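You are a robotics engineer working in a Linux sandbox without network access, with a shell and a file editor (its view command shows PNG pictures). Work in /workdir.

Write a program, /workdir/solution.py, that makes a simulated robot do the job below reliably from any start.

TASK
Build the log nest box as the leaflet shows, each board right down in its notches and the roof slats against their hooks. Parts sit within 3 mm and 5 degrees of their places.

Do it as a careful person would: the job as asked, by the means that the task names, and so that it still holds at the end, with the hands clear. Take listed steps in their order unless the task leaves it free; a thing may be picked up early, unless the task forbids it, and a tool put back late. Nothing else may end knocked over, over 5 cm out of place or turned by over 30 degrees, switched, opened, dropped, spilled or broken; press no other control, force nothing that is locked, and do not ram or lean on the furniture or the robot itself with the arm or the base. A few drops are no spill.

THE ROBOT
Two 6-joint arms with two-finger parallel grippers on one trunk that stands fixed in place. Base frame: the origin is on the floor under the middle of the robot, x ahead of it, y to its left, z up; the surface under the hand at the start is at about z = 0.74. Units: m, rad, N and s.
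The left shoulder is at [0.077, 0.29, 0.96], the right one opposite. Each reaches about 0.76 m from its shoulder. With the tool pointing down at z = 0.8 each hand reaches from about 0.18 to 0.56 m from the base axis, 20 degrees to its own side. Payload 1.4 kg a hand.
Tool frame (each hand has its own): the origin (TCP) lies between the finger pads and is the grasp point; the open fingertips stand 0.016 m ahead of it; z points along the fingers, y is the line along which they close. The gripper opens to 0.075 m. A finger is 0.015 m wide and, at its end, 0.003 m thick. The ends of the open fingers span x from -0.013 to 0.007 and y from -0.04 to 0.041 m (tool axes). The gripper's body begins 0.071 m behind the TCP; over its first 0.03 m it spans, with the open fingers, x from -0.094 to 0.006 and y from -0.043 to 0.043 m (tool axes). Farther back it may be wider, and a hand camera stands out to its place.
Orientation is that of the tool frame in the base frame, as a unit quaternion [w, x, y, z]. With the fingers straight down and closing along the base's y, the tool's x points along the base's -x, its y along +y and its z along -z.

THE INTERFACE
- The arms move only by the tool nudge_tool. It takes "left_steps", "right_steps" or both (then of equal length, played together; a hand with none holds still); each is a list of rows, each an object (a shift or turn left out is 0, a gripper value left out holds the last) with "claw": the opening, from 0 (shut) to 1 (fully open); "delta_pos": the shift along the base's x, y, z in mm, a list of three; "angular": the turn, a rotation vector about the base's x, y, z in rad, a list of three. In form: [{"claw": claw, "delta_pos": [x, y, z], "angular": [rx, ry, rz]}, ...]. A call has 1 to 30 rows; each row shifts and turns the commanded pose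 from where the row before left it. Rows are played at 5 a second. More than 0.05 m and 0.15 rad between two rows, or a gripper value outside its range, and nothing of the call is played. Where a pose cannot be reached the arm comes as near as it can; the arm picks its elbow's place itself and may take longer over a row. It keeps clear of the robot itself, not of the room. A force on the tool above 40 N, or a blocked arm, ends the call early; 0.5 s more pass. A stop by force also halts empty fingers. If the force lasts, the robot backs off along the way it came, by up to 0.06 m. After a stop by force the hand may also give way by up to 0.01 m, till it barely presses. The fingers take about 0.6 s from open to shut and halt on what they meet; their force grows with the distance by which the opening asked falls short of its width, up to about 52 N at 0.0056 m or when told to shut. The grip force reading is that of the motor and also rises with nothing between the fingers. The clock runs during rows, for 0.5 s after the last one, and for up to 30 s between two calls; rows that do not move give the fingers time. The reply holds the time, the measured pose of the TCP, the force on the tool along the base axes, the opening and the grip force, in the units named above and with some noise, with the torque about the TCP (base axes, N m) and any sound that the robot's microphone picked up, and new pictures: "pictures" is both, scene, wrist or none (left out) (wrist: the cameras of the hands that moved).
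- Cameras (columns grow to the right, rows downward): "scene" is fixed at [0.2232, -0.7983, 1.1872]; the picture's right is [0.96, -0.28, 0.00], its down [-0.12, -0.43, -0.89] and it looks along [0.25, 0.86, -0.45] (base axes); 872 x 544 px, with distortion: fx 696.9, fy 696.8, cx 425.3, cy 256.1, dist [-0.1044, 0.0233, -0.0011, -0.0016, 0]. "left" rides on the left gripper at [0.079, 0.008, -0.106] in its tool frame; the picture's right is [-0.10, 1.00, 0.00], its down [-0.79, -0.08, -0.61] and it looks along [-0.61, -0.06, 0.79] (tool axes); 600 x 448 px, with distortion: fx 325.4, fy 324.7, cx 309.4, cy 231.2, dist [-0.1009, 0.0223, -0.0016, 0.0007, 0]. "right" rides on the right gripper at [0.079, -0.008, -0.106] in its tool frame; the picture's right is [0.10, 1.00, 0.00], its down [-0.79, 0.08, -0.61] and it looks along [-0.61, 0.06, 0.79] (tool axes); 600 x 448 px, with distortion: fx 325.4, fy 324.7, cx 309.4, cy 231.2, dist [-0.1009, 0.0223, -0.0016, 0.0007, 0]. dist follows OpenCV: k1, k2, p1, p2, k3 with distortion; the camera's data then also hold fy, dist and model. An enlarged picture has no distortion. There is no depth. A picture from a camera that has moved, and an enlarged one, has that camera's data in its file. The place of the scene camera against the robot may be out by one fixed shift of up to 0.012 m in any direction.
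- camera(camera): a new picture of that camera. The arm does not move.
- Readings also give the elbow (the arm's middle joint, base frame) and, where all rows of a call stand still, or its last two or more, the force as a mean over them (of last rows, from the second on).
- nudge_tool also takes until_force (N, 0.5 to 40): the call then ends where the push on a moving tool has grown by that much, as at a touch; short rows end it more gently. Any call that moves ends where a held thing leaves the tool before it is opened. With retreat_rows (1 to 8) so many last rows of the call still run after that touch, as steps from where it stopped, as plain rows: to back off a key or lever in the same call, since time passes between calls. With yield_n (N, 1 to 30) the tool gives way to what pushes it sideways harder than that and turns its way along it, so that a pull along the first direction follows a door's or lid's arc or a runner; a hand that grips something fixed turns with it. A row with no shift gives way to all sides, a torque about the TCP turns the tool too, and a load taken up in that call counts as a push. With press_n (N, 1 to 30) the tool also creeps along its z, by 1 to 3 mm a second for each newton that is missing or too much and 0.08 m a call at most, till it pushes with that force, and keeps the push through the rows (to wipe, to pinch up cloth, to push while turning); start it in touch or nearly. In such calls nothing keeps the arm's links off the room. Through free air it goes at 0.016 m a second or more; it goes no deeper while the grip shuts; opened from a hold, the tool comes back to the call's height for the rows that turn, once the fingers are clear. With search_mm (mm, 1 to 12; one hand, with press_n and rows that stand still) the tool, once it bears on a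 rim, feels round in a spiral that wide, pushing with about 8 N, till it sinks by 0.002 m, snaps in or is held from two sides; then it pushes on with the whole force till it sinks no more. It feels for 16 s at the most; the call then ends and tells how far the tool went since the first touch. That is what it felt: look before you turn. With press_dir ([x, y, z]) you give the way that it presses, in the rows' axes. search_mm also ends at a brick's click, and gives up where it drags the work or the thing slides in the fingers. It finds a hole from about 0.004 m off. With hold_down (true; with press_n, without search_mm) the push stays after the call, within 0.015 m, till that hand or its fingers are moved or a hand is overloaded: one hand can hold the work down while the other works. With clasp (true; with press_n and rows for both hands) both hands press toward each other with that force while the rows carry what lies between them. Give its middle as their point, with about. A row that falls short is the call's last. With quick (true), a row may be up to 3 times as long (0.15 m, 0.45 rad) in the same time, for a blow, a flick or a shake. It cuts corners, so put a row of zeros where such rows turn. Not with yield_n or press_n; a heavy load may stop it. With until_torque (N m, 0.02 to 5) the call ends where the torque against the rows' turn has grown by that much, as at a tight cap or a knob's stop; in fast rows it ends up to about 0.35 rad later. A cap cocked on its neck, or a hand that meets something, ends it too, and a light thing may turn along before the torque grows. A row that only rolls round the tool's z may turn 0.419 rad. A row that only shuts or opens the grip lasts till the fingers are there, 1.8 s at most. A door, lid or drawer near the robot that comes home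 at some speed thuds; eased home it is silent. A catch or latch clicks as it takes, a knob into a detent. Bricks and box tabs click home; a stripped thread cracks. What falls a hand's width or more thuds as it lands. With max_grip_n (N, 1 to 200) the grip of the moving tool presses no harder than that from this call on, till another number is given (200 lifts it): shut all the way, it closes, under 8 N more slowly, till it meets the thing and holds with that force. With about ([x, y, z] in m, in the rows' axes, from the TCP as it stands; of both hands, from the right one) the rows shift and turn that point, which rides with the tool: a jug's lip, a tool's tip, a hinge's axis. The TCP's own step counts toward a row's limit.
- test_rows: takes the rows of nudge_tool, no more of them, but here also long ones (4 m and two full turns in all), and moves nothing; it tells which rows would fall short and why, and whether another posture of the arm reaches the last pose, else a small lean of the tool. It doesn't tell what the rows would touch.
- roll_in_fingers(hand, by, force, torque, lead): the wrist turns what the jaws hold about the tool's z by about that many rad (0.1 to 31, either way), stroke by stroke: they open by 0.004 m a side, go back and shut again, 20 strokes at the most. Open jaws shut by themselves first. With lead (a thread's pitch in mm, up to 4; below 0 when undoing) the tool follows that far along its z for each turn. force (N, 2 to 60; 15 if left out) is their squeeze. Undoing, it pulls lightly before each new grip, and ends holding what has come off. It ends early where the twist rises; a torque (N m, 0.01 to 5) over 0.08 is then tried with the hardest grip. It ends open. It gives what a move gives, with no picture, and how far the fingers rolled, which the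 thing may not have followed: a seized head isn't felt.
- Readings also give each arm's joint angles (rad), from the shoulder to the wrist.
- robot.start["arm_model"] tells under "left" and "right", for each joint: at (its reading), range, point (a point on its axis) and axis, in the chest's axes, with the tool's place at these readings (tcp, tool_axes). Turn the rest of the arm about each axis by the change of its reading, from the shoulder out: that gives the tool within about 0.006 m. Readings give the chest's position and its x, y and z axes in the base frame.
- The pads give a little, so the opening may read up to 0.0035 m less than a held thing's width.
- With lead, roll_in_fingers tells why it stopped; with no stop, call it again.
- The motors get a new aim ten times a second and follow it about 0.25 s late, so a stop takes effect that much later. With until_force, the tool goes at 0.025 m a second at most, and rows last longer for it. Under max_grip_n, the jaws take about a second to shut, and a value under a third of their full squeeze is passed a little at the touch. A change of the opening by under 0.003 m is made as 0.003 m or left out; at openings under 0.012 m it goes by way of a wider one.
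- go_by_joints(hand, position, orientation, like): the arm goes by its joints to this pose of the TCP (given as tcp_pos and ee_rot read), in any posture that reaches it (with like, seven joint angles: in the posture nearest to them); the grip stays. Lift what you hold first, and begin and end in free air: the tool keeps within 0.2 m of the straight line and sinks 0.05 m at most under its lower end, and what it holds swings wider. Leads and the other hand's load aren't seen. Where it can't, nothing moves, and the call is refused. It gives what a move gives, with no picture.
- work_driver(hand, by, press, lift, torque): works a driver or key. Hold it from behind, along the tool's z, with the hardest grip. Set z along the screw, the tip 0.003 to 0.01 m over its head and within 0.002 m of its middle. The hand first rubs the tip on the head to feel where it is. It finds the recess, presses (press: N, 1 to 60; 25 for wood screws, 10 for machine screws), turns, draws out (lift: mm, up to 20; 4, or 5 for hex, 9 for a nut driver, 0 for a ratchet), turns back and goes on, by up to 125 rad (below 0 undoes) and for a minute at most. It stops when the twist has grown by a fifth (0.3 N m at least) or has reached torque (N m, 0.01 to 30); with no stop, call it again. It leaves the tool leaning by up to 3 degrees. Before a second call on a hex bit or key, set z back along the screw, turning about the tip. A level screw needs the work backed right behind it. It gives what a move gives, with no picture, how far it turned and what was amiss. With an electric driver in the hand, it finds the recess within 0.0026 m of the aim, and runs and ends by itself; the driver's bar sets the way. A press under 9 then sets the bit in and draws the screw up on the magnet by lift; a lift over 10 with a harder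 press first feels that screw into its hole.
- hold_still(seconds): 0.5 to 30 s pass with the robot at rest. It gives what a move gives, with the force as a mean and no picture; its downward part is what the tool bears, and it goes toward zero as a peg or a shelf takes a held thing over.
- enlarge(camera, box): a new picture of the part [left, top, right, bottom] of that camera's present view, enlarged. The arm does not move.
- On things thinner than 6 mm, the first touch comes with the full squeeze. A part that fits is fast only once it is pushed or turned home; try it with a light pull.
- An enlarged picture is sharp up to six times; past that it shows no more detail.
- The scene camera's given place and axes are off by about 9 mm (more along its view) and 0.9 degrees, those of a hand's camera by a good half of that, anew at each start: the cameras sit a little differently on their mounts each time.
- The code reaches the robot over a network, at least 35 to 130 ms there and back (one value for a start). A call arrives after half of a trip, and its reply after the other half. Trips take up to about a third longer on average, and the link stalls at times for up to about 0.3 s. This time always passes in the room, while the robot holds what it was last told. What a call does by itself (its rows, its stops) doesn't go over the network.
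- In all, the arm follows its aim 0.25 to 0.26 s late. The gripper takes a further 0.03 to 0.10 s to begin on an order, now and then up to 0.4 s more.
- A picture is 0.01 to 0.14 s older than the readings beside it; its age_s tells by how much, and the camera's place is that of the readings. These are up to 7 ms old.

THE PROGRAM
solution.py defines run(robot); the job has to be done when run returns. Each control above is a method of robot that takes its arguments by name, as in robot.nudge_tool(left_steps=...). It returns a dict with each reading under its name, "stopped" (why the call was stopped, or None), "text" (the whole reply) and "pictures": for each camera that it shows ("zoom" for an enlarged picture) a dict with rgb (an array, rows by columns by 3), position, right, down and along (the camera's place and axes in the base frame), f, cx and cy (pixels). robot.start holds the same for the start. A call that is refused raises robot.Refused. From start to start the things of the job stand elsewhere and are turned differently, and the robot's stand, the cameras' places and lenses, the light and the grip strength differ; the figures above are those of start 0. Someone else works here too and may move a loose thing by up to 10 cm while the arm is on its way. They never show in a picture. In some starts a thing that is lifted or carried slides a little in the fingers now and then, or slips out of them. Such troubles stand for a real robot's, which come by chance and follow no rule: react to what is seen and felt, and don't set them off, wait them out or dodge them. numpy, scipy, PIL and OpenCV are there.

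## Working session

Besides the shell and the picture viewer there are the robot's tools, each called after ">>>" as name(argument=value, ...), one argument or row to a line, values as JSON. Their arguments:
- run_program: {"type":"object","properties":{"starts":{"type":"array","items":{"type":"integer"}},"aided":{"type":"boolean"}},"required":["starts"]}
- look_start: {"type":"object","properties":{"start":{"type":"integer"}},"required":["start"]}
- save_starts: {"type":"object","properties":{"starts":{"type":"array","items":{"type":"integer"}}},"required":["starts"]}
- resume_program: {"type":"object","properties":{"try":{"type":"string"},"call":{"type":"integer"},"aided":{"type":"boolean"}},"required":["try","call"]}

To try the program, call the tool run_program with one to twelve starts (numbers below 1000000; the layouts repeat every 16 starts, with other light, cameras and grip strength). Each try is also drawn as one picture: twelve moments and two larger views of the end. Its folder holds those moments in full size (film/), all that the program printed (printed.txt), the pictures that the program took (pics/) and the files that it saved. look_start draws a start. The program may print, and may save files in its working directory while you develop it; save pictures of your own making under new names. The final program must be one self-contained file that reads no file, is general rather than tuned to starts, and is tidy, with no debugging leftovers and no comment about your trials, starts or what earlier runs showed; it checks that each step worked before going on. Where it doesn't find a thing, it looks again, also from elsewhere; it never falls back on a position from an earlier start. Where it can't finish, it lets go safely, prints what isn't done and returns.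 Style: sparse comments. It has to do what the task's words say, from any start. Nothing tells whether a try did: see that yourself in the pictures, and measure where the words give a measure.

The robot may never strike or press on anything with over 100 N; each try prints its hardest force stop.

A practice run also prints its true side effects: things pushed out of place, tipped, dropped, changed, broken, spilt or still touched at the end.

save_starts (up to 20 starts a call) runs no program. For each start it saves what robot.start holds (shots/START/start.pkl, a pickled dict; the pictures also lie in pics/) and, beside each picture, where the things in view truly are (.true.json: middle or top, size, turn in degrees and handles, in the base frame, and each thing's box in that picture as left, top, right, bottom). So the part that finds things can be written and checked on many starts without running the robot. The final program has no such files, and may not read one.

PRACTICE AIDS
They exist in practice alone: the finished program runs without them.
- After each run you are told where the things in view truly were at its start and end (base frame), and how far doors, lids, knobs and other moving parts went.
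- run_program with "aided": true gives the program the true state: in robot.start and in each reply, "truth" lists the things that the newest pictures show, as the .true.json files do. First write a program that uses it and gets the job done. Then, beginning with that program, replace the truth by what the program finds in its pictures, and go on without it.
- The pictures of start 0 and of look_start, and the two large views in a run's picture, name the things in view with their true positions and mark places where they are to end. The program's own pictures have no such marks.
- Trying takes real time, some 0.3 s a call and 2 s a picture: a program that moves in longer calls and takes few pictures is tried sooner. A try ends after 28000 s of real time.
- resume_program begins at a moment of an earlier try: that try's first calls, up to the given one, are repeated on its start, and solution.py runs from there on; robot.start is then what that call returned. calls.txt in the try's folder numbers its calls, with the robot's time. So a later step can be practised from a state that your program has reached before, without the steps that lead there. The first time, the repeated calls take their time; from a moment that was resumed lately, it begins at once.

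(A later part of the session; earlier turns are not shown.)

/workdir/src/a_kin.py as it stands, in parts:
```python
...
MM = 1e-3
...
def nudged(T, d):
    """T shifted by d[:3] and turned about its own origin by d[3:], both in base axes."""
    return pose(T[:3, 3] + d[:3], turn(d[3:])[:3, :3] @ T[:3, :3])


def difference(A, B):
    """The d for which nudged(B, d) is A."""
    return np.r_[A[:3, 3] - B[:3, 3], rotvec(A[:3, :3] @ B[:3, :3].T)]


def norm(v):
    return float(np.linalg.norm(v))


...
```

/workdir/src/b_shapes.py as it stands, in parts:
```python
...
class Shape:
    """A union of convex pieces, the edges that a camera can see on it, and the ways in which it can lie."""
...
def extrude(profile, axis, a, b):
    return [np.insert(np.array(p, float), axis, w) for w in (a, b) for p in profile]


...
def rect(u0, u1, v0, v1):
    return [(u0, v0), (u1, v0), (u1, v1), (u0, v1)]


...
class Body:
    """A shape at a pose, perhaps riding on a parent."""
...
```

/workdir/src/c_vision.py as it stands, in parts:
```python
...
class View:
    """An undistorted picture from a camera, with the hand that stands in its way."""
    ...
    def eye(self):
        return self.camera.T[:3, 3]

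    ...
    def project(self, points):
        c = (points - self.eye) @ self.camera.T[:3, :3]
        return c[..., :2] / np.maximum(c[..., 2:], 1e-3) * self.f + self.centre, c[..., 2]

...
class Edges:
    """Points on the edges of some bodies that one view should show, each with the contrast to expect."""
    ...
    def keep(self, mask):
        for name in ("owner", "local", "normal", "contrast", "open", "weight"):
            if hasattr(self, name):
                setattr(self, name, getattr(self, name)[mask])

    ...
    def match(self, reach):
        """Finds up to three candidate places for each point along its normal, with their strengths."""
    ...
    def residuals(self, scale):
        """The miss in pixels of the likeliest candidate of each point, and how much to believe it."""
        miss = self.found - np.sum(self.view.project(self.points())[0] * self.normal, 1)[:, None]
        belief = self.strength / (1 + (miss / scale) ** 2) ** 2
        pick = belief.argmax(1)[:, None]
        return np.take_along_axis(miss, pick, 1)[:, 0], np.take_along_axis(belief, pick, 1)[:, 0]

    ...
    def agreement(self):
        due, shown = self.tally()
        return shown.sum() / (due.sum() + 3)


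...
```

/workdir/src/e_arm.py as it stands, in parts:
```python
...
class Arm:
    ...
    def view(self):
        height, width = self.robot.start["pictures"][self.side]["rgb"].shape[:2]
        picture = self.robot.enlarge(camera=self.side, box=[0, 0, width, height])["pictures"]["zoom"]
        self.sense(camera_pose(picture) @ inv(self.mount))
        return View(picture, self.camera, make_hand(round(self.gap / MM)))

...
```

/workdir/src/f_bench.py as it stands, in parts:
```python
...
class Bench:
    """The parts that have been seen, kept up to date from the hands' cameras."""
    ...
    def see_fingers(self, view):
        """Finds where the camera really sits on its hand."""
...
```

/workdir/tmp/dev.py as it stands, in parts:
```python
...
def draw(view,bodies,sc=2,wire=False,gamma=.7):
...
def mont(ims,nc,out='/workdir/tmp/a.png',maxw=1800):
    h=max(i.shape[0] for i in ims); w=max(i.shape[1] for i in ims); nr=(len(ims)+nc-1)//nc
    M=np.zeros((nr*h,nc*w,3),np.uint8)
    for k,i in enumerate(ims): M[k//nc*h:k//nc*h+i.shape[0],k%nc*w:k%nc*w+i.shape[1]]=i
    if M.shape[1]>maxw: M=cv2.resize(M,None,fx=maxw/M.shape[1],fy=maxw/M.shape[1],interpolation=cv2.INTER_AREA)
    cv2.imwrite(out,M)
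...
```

>>> run_program(
  starts=[1,3,4,5,8,10,13,15],
)

```text
start 1: the program ran to its end; ended at 19 s after 20 calls; force stops 0; side effects: none; picture: runs/006_start1/film.png
truly, at the start (base frame, m): nest box floor middle [0.432, -0.012, 0.767], turned -87.0 degrees; notched wall board middle [0.302, 0.156, 0.77], turned 3.0 degrees; notched wall board middle [0.587, 0.104, 0.752], turned 76.0 degrees; notched wall board middle [0.299, 0.201, 0.77], turned 3.0 degrees; notched wall board middle [0.471, 0.21, 0.77], turned 3.0 degrees; notched wall board middle [0.297, 0.246, 0.77], turned 3.0 degrees; notched wall board middle [0.469, 0.255, 0.77], turned 3.0 degrees; notched wall board middle [0.295, 0.291, 0.77], turned 3.0 degrees; notched wall board middle [0.466, 0.3, 0.77], turned 3.0 degrees; notched wall board middle [0.292, 0.336, 0.77], turned 3.0 degrees; notched wall board middle [0.464, 0.345, 0.77], turned 3.0 degrees; entrance gable middle [0.331, -0.363, 0.781], turned 3.0 degrees; plain gable middle [0.499, -0.354, 0.781], turned 3.0 degrees; green roof slat middle [0.321, -0.193, 0.757], turned -87.0 degrees; green roof slat middle [0.491, -0.184, 0.757], turned -87.0 degrees; green roof slat middle [0.325, -0.273, 0.757], turned -87.0 degrees
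truly, at the end (base frame, m): nest box floor middle [0.432, -0.012, 0.767], turned -87.0 degrees; notched wall board middle [0.302, 0.156, 0.77], turned 3.0 degrees; notched wall board middle [0.587, 0.104, 0.752], turned 76.0 degrees; notched wall board middle [0.299, 0.201, 0.77], turned 3.0 degrees; notched wall board middle [0.471, 0.21, 0.77], turned 3.0 degrees; notched wall board middle [0.297, 0.246, 0.77], turned 3.0 degrees; notched wall board middle [0.469, 0.255, 0.77], turned 3.0 degrees; notched wall board middle [0.295, 0.291, 0.77], turned 3.0 degrees; notched wall board middle [0.466, 0.3, 0.77], turned 3.0 degrees; notched wall board middle [0.292, 0.336, 0.77], turned 3.0 degrees; notched wall board middle [0.464, 0.345, 0.77], turned 3.0 degrees; entrance gable middle [0.331, -0.363, 0.781], turned 3.0 degrees; plain gable middle [0.499, -0.354, 0.781], turned 3.0 degrees; green roof slat middle [0.321, -0.193, 0.757], turned -87.0 degrees; green roof slat middle [0.491, -0.184, 0.757], turned -87.0 degrees; green roof slat middle [0.325, -0.273, 0.757], turned -87.0 degrees
calls 20, real 27 s, in calls 27 s

start 3: the program ran to its end; ended at 18 s after 20 calls; force stops 0; side effects: none; picture: runs/006_start3/film.png
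truly, at the start (base frame, m): nest box floor middle [0.39, 0.011, 0.767], turned -92.0 degrees; notched wall board middle [0.257, 0.133, 0.77], turned 2.0 degrees; notched wall board middle [0.541, 0.08, 0.746], turned -85.0 degrees; notched wall board middle [0.255, 0.178, 0.77], turned 2.0 degrees; notched wall board middle [0.427, 0.183, 0.77], turned 2.0 degrees; notched wall board middle [0.254, 0.223, 0.77], turned 2.0 degrees; notched wall board middle [0.426, 0.228, 0.77], turned 2.0 degrees; notched wall board middle [0.253, 0.268, 0.77], turned 2.0 degrees; notched wall board middle [0.425, 0.273, 0.77], turned 2.0 degrees; notched wall board middle [0.252, 0.313, 0.77], turned 2.0 degrees; notched wall board middle [0.424, 0.318, 0.77], turned 2.0 degrees; entrance gable middle [0.273, -0.387, 0.781], turned 2.0 degrees; plain gable middle [0.441, -0.382, 0.781], turned 2.0 degrees; green roof slat middle [0.268, -0.217, 0.757], turned -88.0 degrees; green roof slat middle [0.438, -0.212, 0.757], turned -88.0 degrees; green roof slat middle [0.27, -0.297, 0.757], turned -88.0 degrees
truly, at the end (base frame, m): nest box floor middle [0.39, 0.011, 0.767], turned -92.0 degrees; notched wall board middle [0.257, 0.133, 0.77], turned 2.0 degrees; notched wall board middle [0.541, 0.08, 0.746], turned -85.0 degrees; notched wall board middle [0.255, 0.178, 0.77], turned 2.0 degrees; notched wall board middle [0.427, 0.183, 0.77], turned 2.0 degrees; notched wall board middle [0.254, 0.223, 0.77], turned 2.0 degrees; notched wall board middle [0.426, 0.228, 0.77], turned 2.0 degrees; notched wall board middle [0.253, 0.268, 0.77], turned 2.0 degrees; notched wall board middle [0.425, 0.273, 0.77], turned 2.0 degrees; notched wall board middle [0.252, 0.313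, 0.77], turned 2.0 degrees; notched wall board middle [0.424, 0.318, 0.77], turned 2.0 degrees; entrance gable middle [0.273, -0.387, 0.781], turned 2.0 degrees; plain gable middle [0.441, -0.382, 0.781], turned 2.0 degrees; green roof slat middle [0.268, -0.217, 0.757], turned -88.0 degrees; green roof slat middle [0.438, -0.212, 0.757], turned -88.0 degrees; green roof slat middle [0.27, -0.297, 0.757], turned -88.0 degrees
calls 20, real 28 s, in calls 27 s

start 4: the program ran to its end; ended at 19 s after 20 calls; force stops 0; side effects: none; picture: runs/006_start4/film.png
truly, at the start (base frame, m): nest box floor middle [0.434, -0.074, 0.767], turned -99.0 degrees; notched wall board middle [0.341, 0.117, 0.77], turned -9.0 degrees; notched wall board middle [0.511, 0.091, 0.77], turned -9.0 degrees; notched wall board middle [0.347, 0.161, 0.77], turned -9.0 degrees; notched wall board middle [0.518, 0.136, 0.77], turned -9.0 degrees; notched wall board middle [0.354, 0.206, 0.77], turned -9.0 degrees; notched wall board middle [0.524, 0.18, 0.77], turned -9.0 degrees; notched wall board middle [0.361, 0.25, 0.77], turned -9.0 degrees; notched wall board middle [0.531, 0.225, 0.77], turned -9.0 degrees; notched wall board middle [0.368, 0.295, 0.77], turned -9.0 degrees; notched wall board middle [0.538, 0.269, 0.77], turned -9.0 degrees; entrance gable middle [0.264, -0.397, 0.781], turned -9.0 degrees; plain gable middle [0.431, -0.423, 0.781], turned -9.0 degrees; green roof slat middle [0.289, -0.229, 0.757], turned -99.0 degrees; green roof slat middle [0.457, -0.255, 0.757], turned -99.0 degrees; green roof slat middle [0.277, -0.308, 0.757], turned -99.0 degrees
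truly, at the end (base frame, m): nest box floor middle [0.434, -0.074, 0.767], turned -99.0 degrees; notched wall board middle [0.341, 0.117, 0.77], turned -9.0 degrees; notched wall board middle [0.511, 0.091, 0.77], turned -9.0 degrees; notched wall board middle [0.347, 0.161, 0.77], turned -9.0 degrees; notched wall board middle [0.518, 0.136, 0.77], turned -9.0 degrees; notched wall board middle [0.354, 0.206, 0.77], turned -9.0 degrees; notched wall board middle [0.524, 0.18, 0.77], turned -9.0 degrees; notched wall board middle [0.361, 0.25, 0.77], turned -9.0 degrees; notched wall board middle [0.531, 0.225, 0.77], turned -9.0 degrees; notched wall board middle [0.368, 0.295, 0.77], turned -9.0 degrees; notched wall board middle [0.538, 0.269, 0.77], turned -9.0 degrees; entrance gable middle [0.264, -0.397, 0.781], turned -9.0 degrees; plain gable middle [0.431, -0.423, 0.781], turned -9.0 degrees; green roof slat middle [0.289, -0.229, 0.757], turned -99.0 degrees; green roof slat middle [0.457, -0.255, 0.757], turned -99.0 degrees; green roof slat middle [0.277, -0.308, 0.757], turned -99.0 degrees
calls 20, real 27 s, in calls 27 s

start 5: the program ran to its end; ended at 19 s after 20 calls; force stops 0; side effects: none; picture: runs/006_start5/film.png
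truly, at the start (base frame, m): nest box floor middle [0.413, -0.022, 0.767], turned -160.0 degrees; notched wall board middle [0.316, 0.165, 0.77], turned -3.0 degrees; notched wall board middle [0.488, 0.156, 0.77], turned -3.0 degrees; notched wall board middle [0.318, 0.21, 0.77], turned -3.0 degrees; notched wall board middle [0.49, 0.201, 0.77], turned -3.0 degrees; notched wall board middle [0.321, 0.255, 0.77], turned -3.0 degrees; notched wall board middle [0.492, 0.246, 0.77], turned -3.0 degrees; notched wall board middle [0.323, 0.299, 0.77], turned -3.0 degrees; notched wall board middle [0.495, 0.291, 0.77], turned -3.0 degrees; notched wall board middle [0.325, 0.344, 0.77], turned -3.0 degrees; notched wall board middle [0.497, 0.336, 0.77], turned -3.0 degrees; entrance gable middle [0.293, -0.355, 0.781], turned -3.0 degrees; plain gable middle [0.461, -0.363, 0.781], turned -3.0 degrees; green roof slat middle [0.3, -0.185, 0.757], turned -93.0 degrees; green roof slat middle [0.47, -0.193, 0.757], turned -93.0 degrees; green roof slat middle [0.296, -0.265, 0.757], turned -93.0 degrees
truly, at the end (base frame, m): nest box floor middle [0.413, -0.022, 0.767], turned -160.0 degrees; notched wall board middle [0.316, 0.165, 0.77], turned -3.0 degrees; notched wall board middle [0.488, 0.156, 0.77], turned -3.0 degrees; notched wall board middle [0.318, 0.21, 0.77], turned -3.0 degrees; notched wall board middle [0.49, 0.201, 0.77], turned -3.0 degrees; notched wall board middle [0.321, 0.255, 0.77], turned -3.0 degrees; notched wall board middle [0.492, 0.246, 0.77], turned -3.0 degrees; notched wall board middle [0.323, 0.299, 0.77], turned -3.0 degrees; notched wall board middle [0.495, 0.291, 0.77], turned -3.0 degrees; notched wall board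 middle [0.325, 0.344, 0.77], turned -3.0 degrees; notched wall board middle [0.497, 0.336, 0.77], turned -3.0 degrees; entrance gable middle [0.293, -0.355, 0.781], turned -3.0 degrees; plain gable middle [0.461, -0.363, 0.781], turned -3.0 degrees; green roof slat middle [0.3, -0.185, 0.757], turned -93.0 degrees; green roof slat middle [0.47, -0.193, 0.757], turned -93.0 degrees; green roof slat middle [0.296, -0.265, 0.757], turned -93.0 degrees
calls 20, real 28 s, in calls 28 s

start 8: the program ran to its end; ended at 20 s after 20 calls; force stops 0; side effects: none; picture: runs/006_start8/film.png
truly, at the start (base frame, m): nest box floor middle [0.433, 0.222, 0.767], turned 109.0 degrees; notched wall board middle [0.297, 0.367, 0.77], turned 13.0 degrees; notched wall board middle [0.465, 0.405, 0.77], turned 13.0 degrees; notched wall board middle [0.287, 0.411, 0.77], turned 13.0 degrees; notched wall board middle [0.455, 0.449, 0.77], turned 13.0 degrees; notched wall board middle [0.277, 0.455, 0.77], turned 13.0 degrees; notched wall board middle [0.445, 0.493, 0.77], turned 13.0 degrees; notched wall board middle [0.267, 0.499, 0.77], turned 13.0 degrees; notched wall board middle [0.435, 0.537, 0.77], turned 13.0 degrees; notched wall board middle [0.258, 0.543, 0.77], turned 13.0 degrees; notched wall board middle [0.425, 0.581, 0.77], turned 13.0 degrees; entrance gable middle [0.414, -0.14, 0.781], turned 13.0 degrees; plain gable middle [0.578, -0.103, 0.781], turned 13.0 degrees; green roof slat middle [0.376, 0.026, 0.757], turned -77.0 degrees; green roof slat middle [0.541, 0.063, 0.757], turned -77.0 degrees; green roof slat middle [0.393, -0.052, 0.757], turned -77.0 degrees
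truly, at the end (base frame, m): nest box floor middle [0.433, 0.222, 0.767], turned 109.0 degrees; notched wall board middle [0.297, 0.367, 0.77], turned 13.0 degrees; notched wall board middle [0.465, 0.405, 0.77], turned 13.0 degrees; notched wall board middle [0.287, 0.411, 0.77], turned 13.0 degrees; notched wall board middle [0.455, 0.449, 0.77], turned 13.0 degrees; notched wall board middle [0.277, 0.455, 0.77], turned 13.0 degrees; notched wall board middle [0.445, 0.493, 0.77], turned 13.0 degrees; notched wall board middle [0.267, 0.499, 0.77], turned 13.0 degrees; notched wall board middle [0.435, 0.537, 0.77], turned 13.0 degrees; notched wall board middle [0.258, 0.543, 0.77], turned 13.0 degrees; notched wall board middle [0.425, 0.581, 0.77], turned 13.0 degrees; entrance gable middle [0.414, -0.14, 0.781], turned 13.0 degrees; plain gable middle [0.578, -0.103, 0.781], turned 13.0 degrees; green roof slat middle [0.376, 0.026, 0.757], turned -77.0 degrees; green roof slat middle [0.541, 0.063, 0.757], turned -77.0 degrees; green roof slat middle [0.393, -0.052, 0.757], turned -77.0 degrees
calls 20, real 30 s, in calls 30 s

start 10: the program ran to its end; ended at 20 s after 20 calls; force stops 0; side effects: none; picture: runs/006_start10/film.png
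truly, at the start (base frame, m): nest box floor middle [0.43, -0.06, 0.767], turned 5.0 degrees; notched wall board middle [0.307, 0.154, 0.77], turned 1.0 degrees; notched wall board middle [0.553, 0.101, 0.77], turned -6.0 degrees; notched wall board middle [0.307, 0.199, 0.77], turned 1.0 degrees; notched wall board middle [0.479, 0.201, 0.77], turned 1.0 degrees; notched wall board middle [0.306, 0.244, 0.77], turned 1.0 degrees; notched wall board middle [0.478, 0.246, 0.77], turned 1.0 degrees; notched wall board middle [0.306, 0.289, 0.77], turned 1.0 degrees; notched wall board middle [0.478, 0.291, 0.77], turned 1.0 degrees; notched wall board middle [0.305, 0.334, 0.77], turned 1.0 degrees; notched wall board middle [0.477, 0.336, 0.77], turned 1.0 degrees; entrance gable middle [0.314, -0.366, 0.781], turned 1.0 degrees; plain gable middle [0.482, -0.364, 0.781], turned 1.0 degrees; green roof slat middle [0.311, -0.196, 0.757], turned -89.0 degrees; green roof slat middle [0.479, -0.209, 0.757], turned -93.0 degrees; green roof slat middle [0.312, -0.276, 0.757], turned -89.0 degrees
truly, at the end (base frame, m): nest box floor middle [0.43, -0.06, 0.767], turned 5.0 degrees; notched wall board middle [0.307, 0.154, 0.77], turned 1.0 degrees; notched wall board middle [0.553, 0.101, 0.77], turned -6.0 degrees; notched wall board middle [0.307, 0.199, 0.77], turned 1.0 degrees; notched wall board middle [0.479, 0.201, 0.77], turned 1.0 degrees; notched wall board middle [0.306, 0.244, 0.77], turned 1.0 degrees; notched wall board middle [0.478, 0.246, 0.77], turned 1.0 degrees; notched wall board middle [0.306, 0.289, 0.77], turned 1.0 degrees; notched wall board middle [0.478, 0.291, 0.77], turned 1.0 degrees; notched wall board middle [0.305, 0.334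, 0.77], turned 1.0 degrees; notched wall board middle [0.477, 0.336, 0.77], turned 1.0 degrees; entrance gable middle [0.314, -0.366, 0.781], turned 1.0 degrees; plain gable middle [0.482, -0.364, 0.781], turned 1.0 degrees; green roof slat middle [0.311, -0.196, 0.757], turned -89.0 degrees; green roof slat middle [0.479, -0.209, 0.757], turned -93.0 degrees; green roof slat middle [0.312, -0.276, 0.757], turned -89.0 degrees
calls 20, real 29 s, in calls 29 s

start 13: the program ran to its end; ended at 20 s after 20 calls; force stops 0; side effects: none; picture: runs/006_start13/film.png
truly, at the start (base frame, m): nest box floor middle [0.437, -0.154, 0.767], turned 81.0 degrees; notched wall board middle [0.385, 0.058, 0.77], turned -15.0 degrees; notched wall board middle [0.551, 0.013, 0.77], turned -15.0 degrees; notched wall board middle [0.397, 0.102, 0.77], turned -15.0 degrees; notched wall board middle [0.563, 0.057, 0.77], turned -15.0 degrees; notched wall board middle [0.409, 0.145, 0.77], turned -15.0 degrees; notched wall board middle [0.575, 0.1, 0.77], turned -15.0 degrees; notched wall board middle [0.421, 0.189, 0.77], turned -15.0 degrees; notched wall board middle [0.587, 0.143, 0.77], turned -15.0 degrees; notched wall board middle [0.433, 0.232, 0.77], turned -15.0 degrees; notched wall board middle [0.599, 0.187, 0.77], turned -15.0 degrees; entrance gable middle [0.251, -0.444, 0.781], turned -15.0 degrees; plain gable middle [0.413, -0.488, 0.781], turned -15.0 degrees; green roof slat middle [0.295, -0.28, 0.757], turned -105.0 degrees; green roof slat middle [0.459, -0.324, 0.757], turned -105.0 degrees; green roof slat middle [0.273, -0.357, 0.757], turned -105.0 degrees
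truly, at the end (base frame, m): nest box floor middle [0.437, -0.154, 0.767], turned 81.0 degrees; notched wall board middle [0.385, 0.058, 0.77], turned -15.0 degrees; notched wall board middle [0.551, 0.013, 0.77], turned -15.0 degrees; notched wall board middle [0.397, 0.102, 0.77], turned -15.0 degrees; notched wall board middle [0.563, 0.057, 0.77], turned -15.0 degrees; notched wall board middle [0.409, 0.145, 0.77], turned -15.0 degrees; notched wall board middle [0.575, 0.1, 0.77], turned -15.0 degrees; notched wall board middle [0.421, 0.189, 0.77], turned -15.0 degrees; notched wall board middle [0.587, 0.143, 0.77], turned -15.0 degrees; notched wall board middle [0.433, 0.232, 0.77], turned -15.0 degrees; notched wall board middle [0.599, 0.187, 0.77], turned -15.0 degrees; entrance gable middle [0.251, -0.444, 0.781], turned -15.0 degrees; plain gable middle [0.413, -0.488, 0.781], turned -15.0 degrees; green roof slat middle [0.295, -0.28, 0.757], turned -105.0 degrees; green roof slat middle [0.459, -0.324, 0.757], turned -105.0 degrees; green roof slat middle [0.273, -0.357, 0.757], turned -105.0 degrees
calls 20, real 30 s, in calls 30 s

start 15: the program ran to its end; ended at 19 s after 20 calls; force stops 0; side effects: none; picture: runs/006_start15/film.png
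truly, at the start (base frame, m): nest box floor middle [0.462, 0.015, 0.767], turned 100.0 degrees; notched wall board middle [0.331, 0.167, 0.77], turned 15.0 degrees; notched wall board middle [0.497, 0.211, 0.77], turned 15.0 degrees; notched wall board middle [0.32, 0.211, 0.77], turned 15.0 degrees; notched wall board middle [0.486, 0.255, 0.77], turned 15.0 degrees; notched wall board middle [0.308, 0.254, 0.77], turned 15.0 degrees; notched wall board middle [0.474, 0.298, 0.77], turned 15.0 degrees; notched wall board middle [0.297, 0.298, 0.77], turned 15.0 degrees; notched wall board middle [0.463, 0.342, 0.77], turned 15.0 degrees; notched wall board middle [0.285, 0.341, 0.77], turned 15.0 degrees; notched wall board middle [0.451, 0.385, 0.77], turned 15.0 degrees; entrance gable middle [0.466, -0.335, 0.781], turned 15.0 degrees; plain gable middle [0.629, -0.292, 0.781], turned 15.0 degrees; green roof slat middle [0.422, -0.171, 0.757], turned -75.0 degrees; green roof slat middle [0.586, -0.127, 0.757], turned -75.0 degrees; green roof slat middle [0.442, -0.248, 0.757], turned -75.0 degrees
truly, at the end (base frame, m): nest box floor middle [0.462, 0.015, 0.767], turned 100.0 degrees; notched wall board middle [0.331, 0.167, 0.77], turned 15.0 degrees; notched wall board middle [0.497, 0.211, 0.77], turned 15.0 degrees; notched wall board middle [0.32, 0.211, 0.77], turned 15.0 degrees; notched wall board middle [0.486, 0.255, 0.77], turned 15.0 degrees; notched wall board middle [0.308, 0.254, 0.77], turned 15.0 degrees; notched wall board middle [0.474, 0.298, 0.77], turned 15.0 degrees; notched wall board middle [0.297, 0.298, 0.77], turned 15.0 degrees; notched wall board middle [0.463, 0.342, 0.77], turned 15.0 degrees; notched wall board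 middle [0.285, 0.341, 0.77], turned 15.0 degrees; notched wall board middle [0.451, 0.385, 0.77], turned 15.0 degrees; entrance gable middle [0.466, -0.335, 0.781], turned 15.0 degrees; plain gable middle [0.629, -0.292, 0.781], turned 15.0 degrees; green roof slat middle [0.422, -0.171, 0.757], turned -75.0 degrees; green roof slat middle [0.586, -0.127, 0.757], turned -75.0 degrees; green roof slat middle [0.442, -0.248, 0.757], turned -75.0 degrees
calls 20, real 28 s, in calls 28 s
```

```bash
ls /workdir/runs; df -h /workdir | tail -1
```

```text
002_start1
003_start0
004_start0
005_start0
006_start1
006_start10
006_start13
006_start15
006_start3
006_start4
006_start5
006_start8
/dev/vda        252G  1.7G   80G   2% /
```

```bash
cd /workdir && cat >> tmp/dev.py <<'E'
def load(run):
    d=f'/workdir/runs/{run}'; start,calls=pickle.load(open(d+'/log.pkl','rb'))
    return d,start,calls
def picture(d,calls,i):
    p=dict(calls[i][2]['pictures']['zoom']); p['rgb']=cv2.imread(d+'/pics/%03d_zoom.png'%(i+1))[...,::-1].copy(); return p
class Fake:
    Refused=ValueError
    def __init__(s,start): s.start=start
    def enlarge(s,**k): return {'pictures':{'zoom':s.pic}}
E
ls runs/006_start1/pics | head -20
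cat > tmp/t14.py <<'E'
exec(open('/workdir/tmp/dev.py').read())
from scipy.optimize import least_squares
data=[];ims=[]
for n in (1,3,4,5,8,10,13,15):
    d,start,calls=load(f'006_start{n}')
    r=Fake(start);B=Bench(r)
    for arm in B.arms:
        P=[picture(d,calls,i) for i,c in enumerate(calls) if c[0]=='enlarge' and c[1]['camera']==arm.side]
        r.pic=dict(P[0],rgb=np.max([p['rgb'] for p in P],0))
        v=arm.view();B.see_fingers(v)
        h=v.riders;v.hand=None
        print(n,arm.side,difference(arm.camera.local,arm.mount)*1000,'%.2f'%Edges(v,h).agreement())
        data.append((v,arm.mount,arm.camera.local))
        if n in(1,4): ims.append(draw(v,h,3)[500:1150,150:1750])
mont(ims,1)
pickle.dump([(v.rgb,v.f,v.centre,m,l) for v,m,l in data],open('tmp/fing.pkl','wb'))
E
python3 tmp/t14.py
```

```text
000_left.json
000_left.png
000_right.json
000_right.png
000_scene.json
000_scene.png
002_zoom.json
002_zoom.png
004_zoom.json
004_zoom.png
006_zoom.json
006_zoom.png
009_zoom.json
009_zoom.png
011_zoom.json
011_zoom.png
014_zoom.json
014_zoom.png
016_zoom.json
016_zoom.png[ WARN:0@0.220] global loadsave.cpp:275 findDecoder imread_('/workdir/runs/006_start1/pics/008_zoom.png'): can't open/read file: check file path/integrity
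Traceback (most recent call last):
  File "/workdir/tmp/t14.py", line 8, in <module>
    P=[picture(d,calls,i) for i,c in enumerate(calls) if c[0]=='enlarge' and c[1]['camera']==arm.side]
       ~~~~~~~^^^^^^^^^^^
  File "<string>", line 33, in picture
TypeError: 'NoneType' object is not subscriptable
```

View /workdir/tmp/a.png

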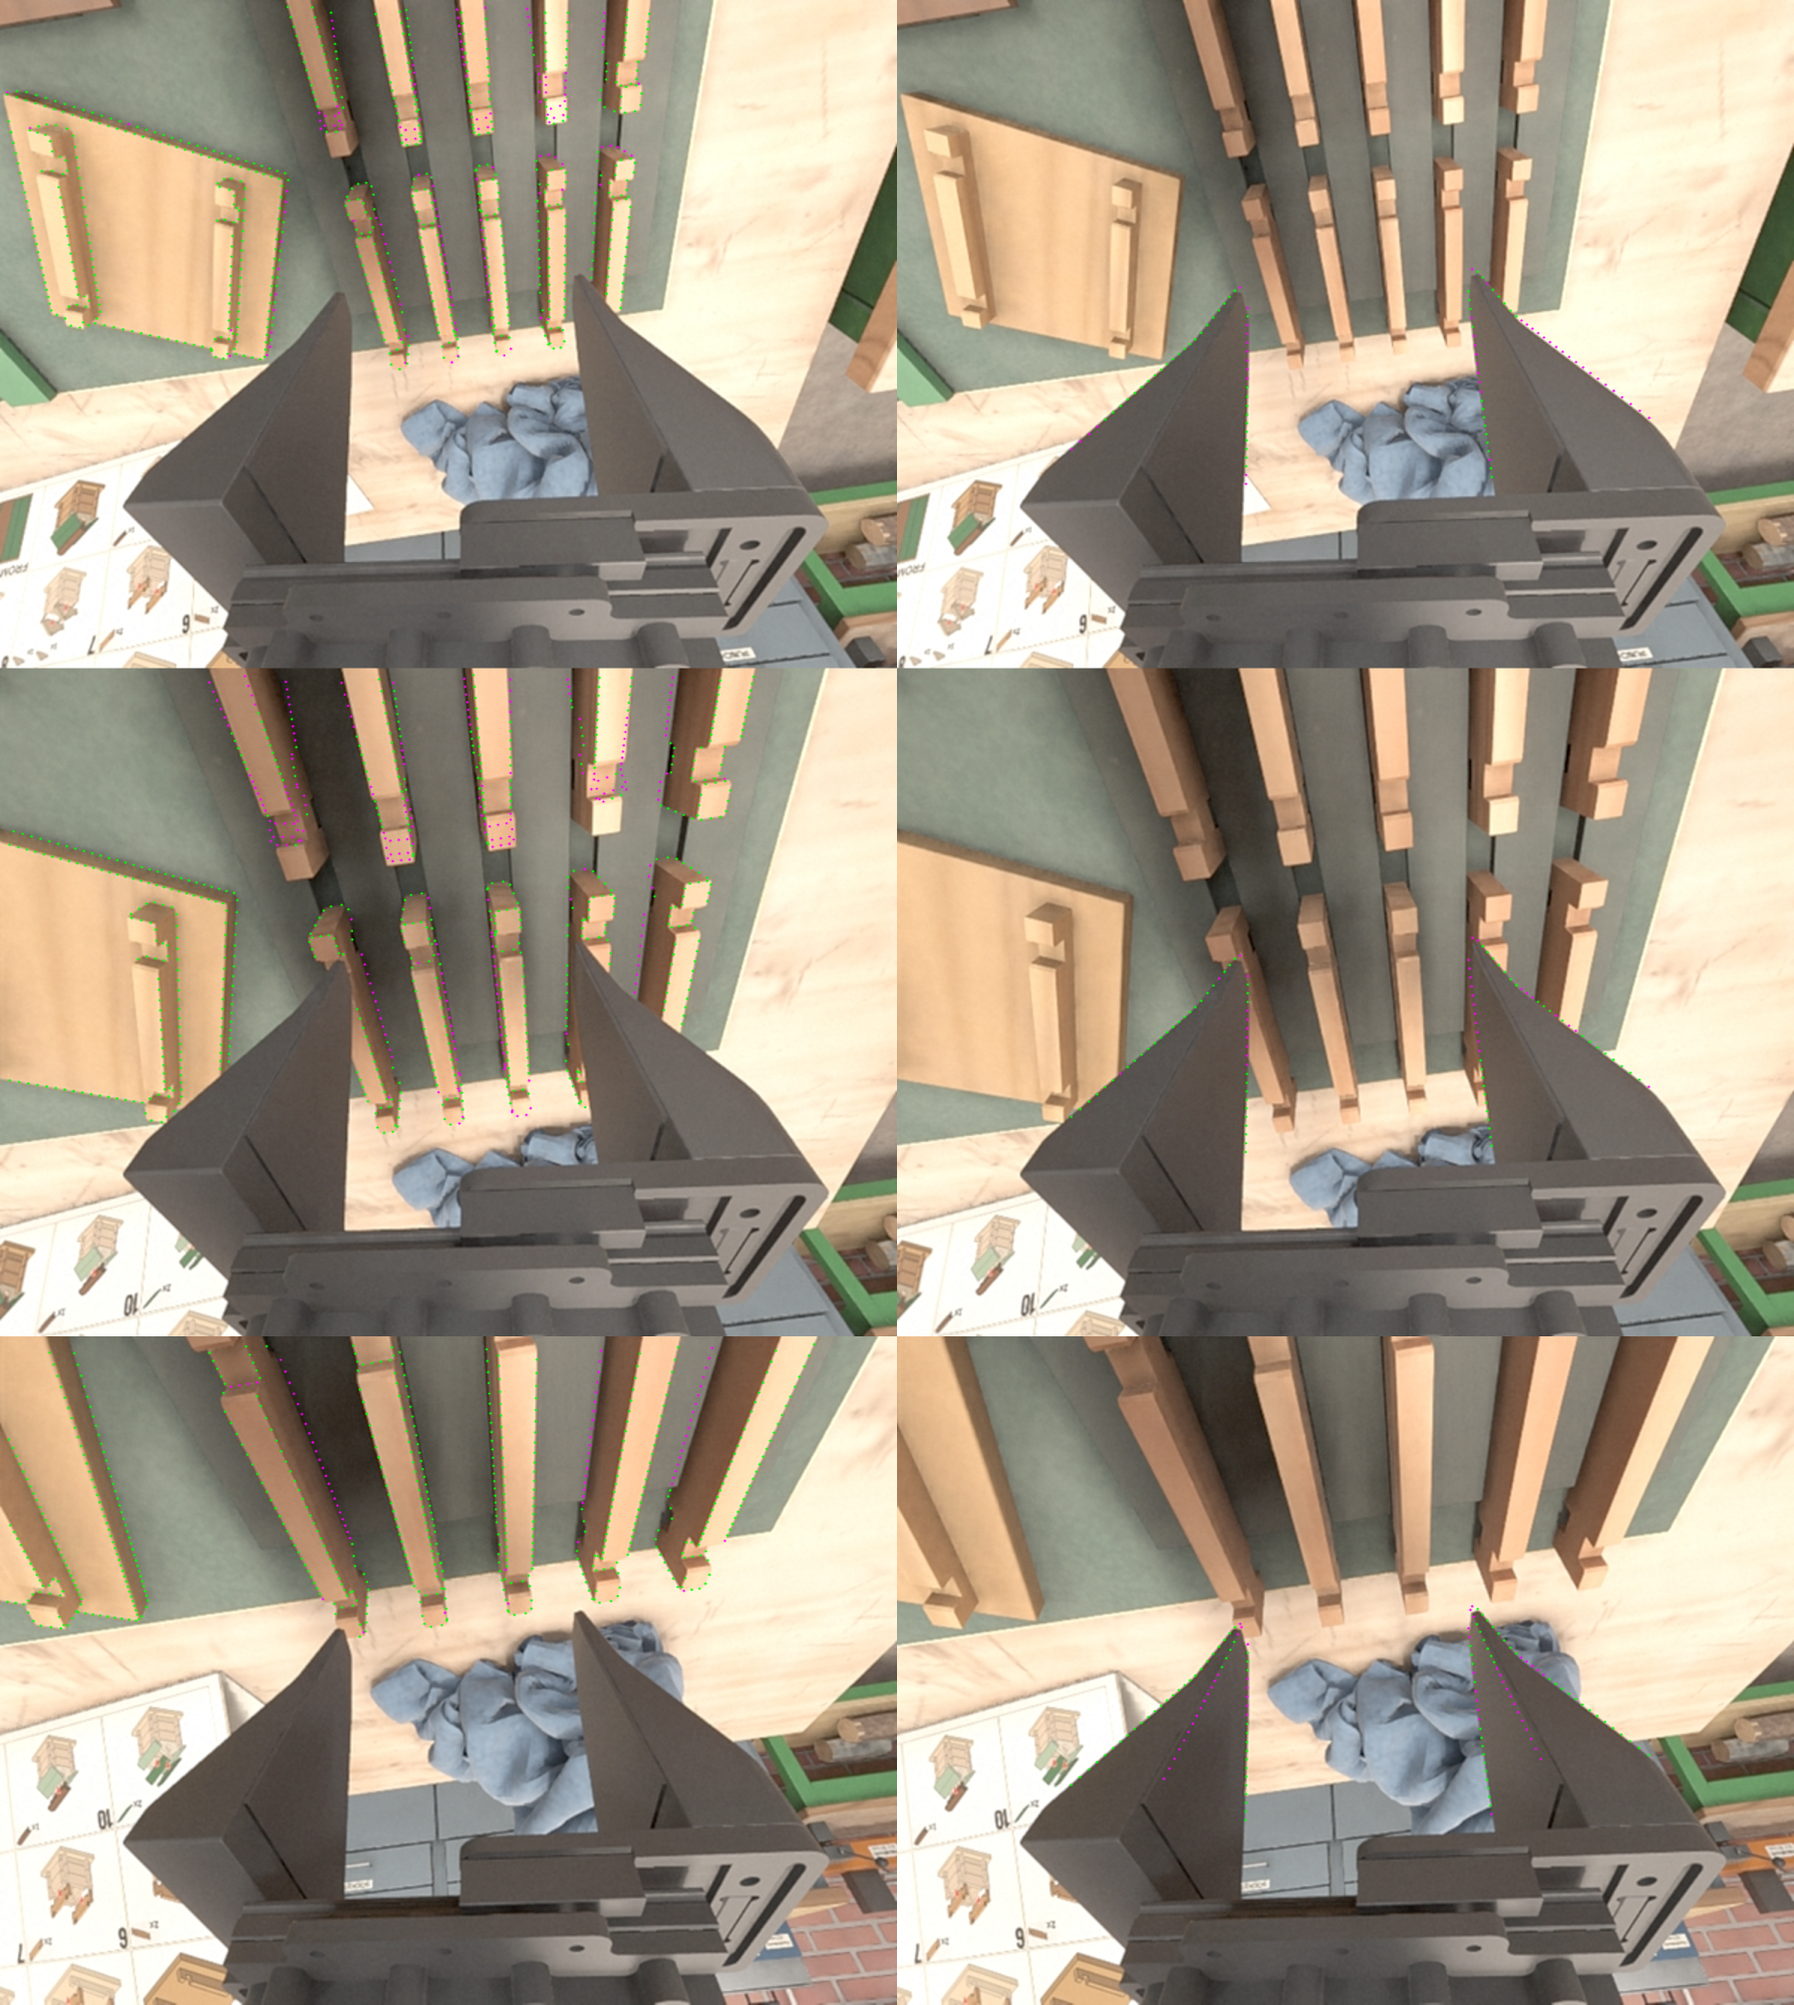

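```bash
cd /workdir && head -12 runs/006_start1/calls.txt | cut -c1-200; python3 - <<'E'
s=open('tmp/dev.py').read()
s=s.replace("cv2.imread(d+'/pics/%03d_zoom.png'%(i+1))","cv2.imread(sorted(glob.glob(d+'/pics/*_zoom.png'),key=lambda f:int(f.split('/')[-1].split('_')[0]))[sum(c[0]=='enlarge' for c in calls[:i])])")
open('tmp/dev.py','w').write(s)
E
python3 tmp/t14.py
```

```text
1 2.2 s nudge_tool
2 2.4 s enlarge
3 3.8 s nudge_tool
4 3.9 s enlarge
5 5.0 s nudge_tool
6 5.1 s enlarge
7 7.8 s nudge_tool
8 7.9 s enlarge
9 9.6 s nudge_tool
10 9.7 s enlarge
11 11.6 s nudge_tool
12 11.7 s enlarge
1 left [ 1.99 -2.47 -7.5   0.25 -1.88  1.68] 0.77
1 right [  4.69  -0.59 -11.06   2.9   -0.64  -1.47] 0.79
3 left [-10.95   0.03   6.21   3.12   1.09  -2.55] 0.74
3 right [-0.96  3.1   2.08 -4.59  0.12  0.64] 0.77
4 left [-4.01 -2.31  7.08 -2.78  1.59  1.87] 0.72
4 right [ 5.72  4.33 -6.2  -0.16  0.69 -2.48] 0.78
5 left [-4.13 -2.7  -4.26 -1.97  1.23  2.5 ] 0.73
5 right [ 1.34  3.   -3.1  -0.81 -2.98 -1.46] 0.76
8 left [-3.07 -0.99 -5.17  2.26 -1.51  0.13] 0.75
8 right [-1.5   1.59 -0.56 -1.28 -1.55 -0.17] 0.78
10 left [-1.93  3.12 -6.18  1.25 -5.5  -0.9 ] 0.73
10 right [ 4.7  -0.98 -7.25 -0.67 -2.   -0.13] 0.78
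13 left [ 1.51 -0.66 -4.71  0.34 -3.66  1.48] 0.76
13 right [  9.84  -1.53 -10.42   3.68  -0.99  -1.35] 0.79
15 left [-0.43  1.26 -1.62 -5.8  -1.69  2.29] 0.72
15 right [ 5.48 -7.85 -5.39 -6.55  0.39  5.02] 0.78
```

```bash
cd /workdir && cat > tmp/t15.py <<'E'
exec(open('/workdir/tmp/dev.py').read())
from scipy.optimize import least_squares
D=pickle.load(open('tmp/fing.pkl','rb'))
D=[d+(75,k) for k,d in enumerate(D)]
L=pickle.load(open('runs/005_start0/log.pkl','rb'))
r=Fake(pickle.load(open('shots/0/start.pkl','rb')));B=Bench(r)
for k,arm in enumerate(B.arms):
    F=[l for l in L if l['tag']=='finger' and l['h']==arm.side]
    r.pic=F[0]['pic'];B.see_fingers(arm.view())
    for l in F[:4]:
        p=l['pic'];D.append((p['rgb'],p['f'],np.array([p['cx'],p['cy']]),arm.mount,arm.camera.local,l['r'][arm.side+'_finger_gap']*1000,16+k))
ZS=[16,9,-11,-48]
def hand(p,gap):
    sec=[(z,*p[4*i:4*i+4]) for i,z in enumerate(ZS)]
    pieces,edges=[],[]
    for side in (-1,1):
        rings=[[(x,side*(gap/2+y),z) for x,y in rect(back,front,inner,outer)] for z,back,front,inner,outer in sec]
        pieces+=[a+b for a,b in zip(rings,rings[1:])]
        edges+=[(a[k],b[k]) for a,b in zip(rings,rings[1:]) for k in range(3)]+[rings[0][1:3]]
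    return pieces+[extrude(rect(-94,6.5,-62,62),2,-100,-60)],edges
p0=np.array([0,6.5,0,2, -7,6.5,.2,3.2, -24.5,6.5,.6,7, -60,6.5,2.2,22.3])
sp=np.array([3,.05,.5,1, 3,.5,.5,1, 3,.5,.5,1, 3,.5,1,2]);p=p0.copy()
M=[None]*18;N=[None]*18
for d in D: M[d[6]]=d[4];N[d[6]]=d[3]
for it,(reach,sc) in enumerate(((5,2),(4,1.2),(3,.8),(3,.8))):
    obs=[]
    for rgb,f,c,m,l,gap,k in D:
        v=View(dict(rgb=rgb,f=f,cx=c[0],cy=c[1]),Body(None,M[k]))
        pc,ed=hand(p,gap);S=Shape('h',(58,56,55),pc,ed)
        MAT=-1;e=Edges(v,[Body(S,np.eye(4))],spacing=2.5);e.keep(e.open);e.match(reach);miss,b=e.residuals(sc)
        E=S.edges;u=E[:,1]-E[:,0];t=np.einsum('nej,ej->ne',e.local[:,None]-E[:,0],u)/(u*u).sum(1)
        dist=np.linalg.norm(e.local[:,None]-E[:,0]-t.clip(0,1)[...,None]*u,axis=2);w=dist.argmin(1)
        obs.append((v,gap,k,w,t[np.arange(len(w)),w],e.normal,(v.project(e.local)[0]*e.normal).sum(1)+miss,np.sqrt(b),e))
    def f(x):
        pp=p0+x[:16]*sp;out=[x]
        f.M=[n@nudged(np.eye(4),x[16+6*k:22+6*k]*np.r_[.003,.003,.007,.006,.006,.006]) for k,n in enumerate(N)]
        for v,gap,k,w,t,n,y,b,e in obs:
            E=np.array(hand(pp,gap)[1])*MM;v.camera.T=f.M[k]
            out.append(((v.project(E[w,0]+t[:,None]*(E[w,1]-E[w,0]))[0]*n).sum(1)-y)*b/1.0)
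        return np.concatenate(out)
    x=least_squares(f,np.zeros(16+6*18) if it==0 else x,max_nfev=5).x;res=f(x);p=p0+x[:16]*sp;M=f.M
    print(p.reshape(4,4).round(1).tolist(),res[124:].std())
dd=np.array([difference(m,n) for m,n in zip(M,N)])*1000;print(dd.mean(0),dd.std(0));print((x[16:].reshape(-1,6)*[3,3,7,6,6,6]).std(0))
ims=[]
for j in (0,5,20):
    v,gap=obs[j][:2];pc,ed=hand(p,gap);ims.append(draw(v,[Body(Shape('h',(58,56,55),pc,ed),np.eye(4))],3)[520:1000,250:1650])
mont(ims,1)
E
python3 tmp/t15.py
```

```text
[[-1.1, 6.5, 0.2, 1.9], [-10.1, 6.6, -0.1, 3.8], [-27.8, 6.7, 0.6, 7.3], [-59.1, 6.8, 2.6, 22.6]] 0.22755759514460117
[[-2.1, 6.5, -0.1, 2.6], [-10.5, 6.8, -0.2, 3.8], [-27.8, 6.9, 0.6, 7.3], [-61.5, 7.0, 3.1, 22.7]] 0.1681050063582421
[[-3.3, 6.5, -0.1, 2.6], [-10.9, 6.7, -0.1, 3.9], [-28.4, 6.8, 0.7, 7.4], [-62.0, 6.9, 3.2, 22.8]] 0.14712951312880432
[[-3.8, 6.5, -0.0, 2.6], [-11.1, 6.6, -0.1, 3.9], [-28.6, 6.8, 0.7, 7.4], [-62.1, 6.9, 3.2, 22.8]] 0.1453753982808341
[-0.53 -0.39  0.22 -0.77 -0.04 -0.93] [4.89 2.77 5.44 4.89 5.33 3.68]
[2.71 2.54 6.89 5.26 3.62 5.01]
```

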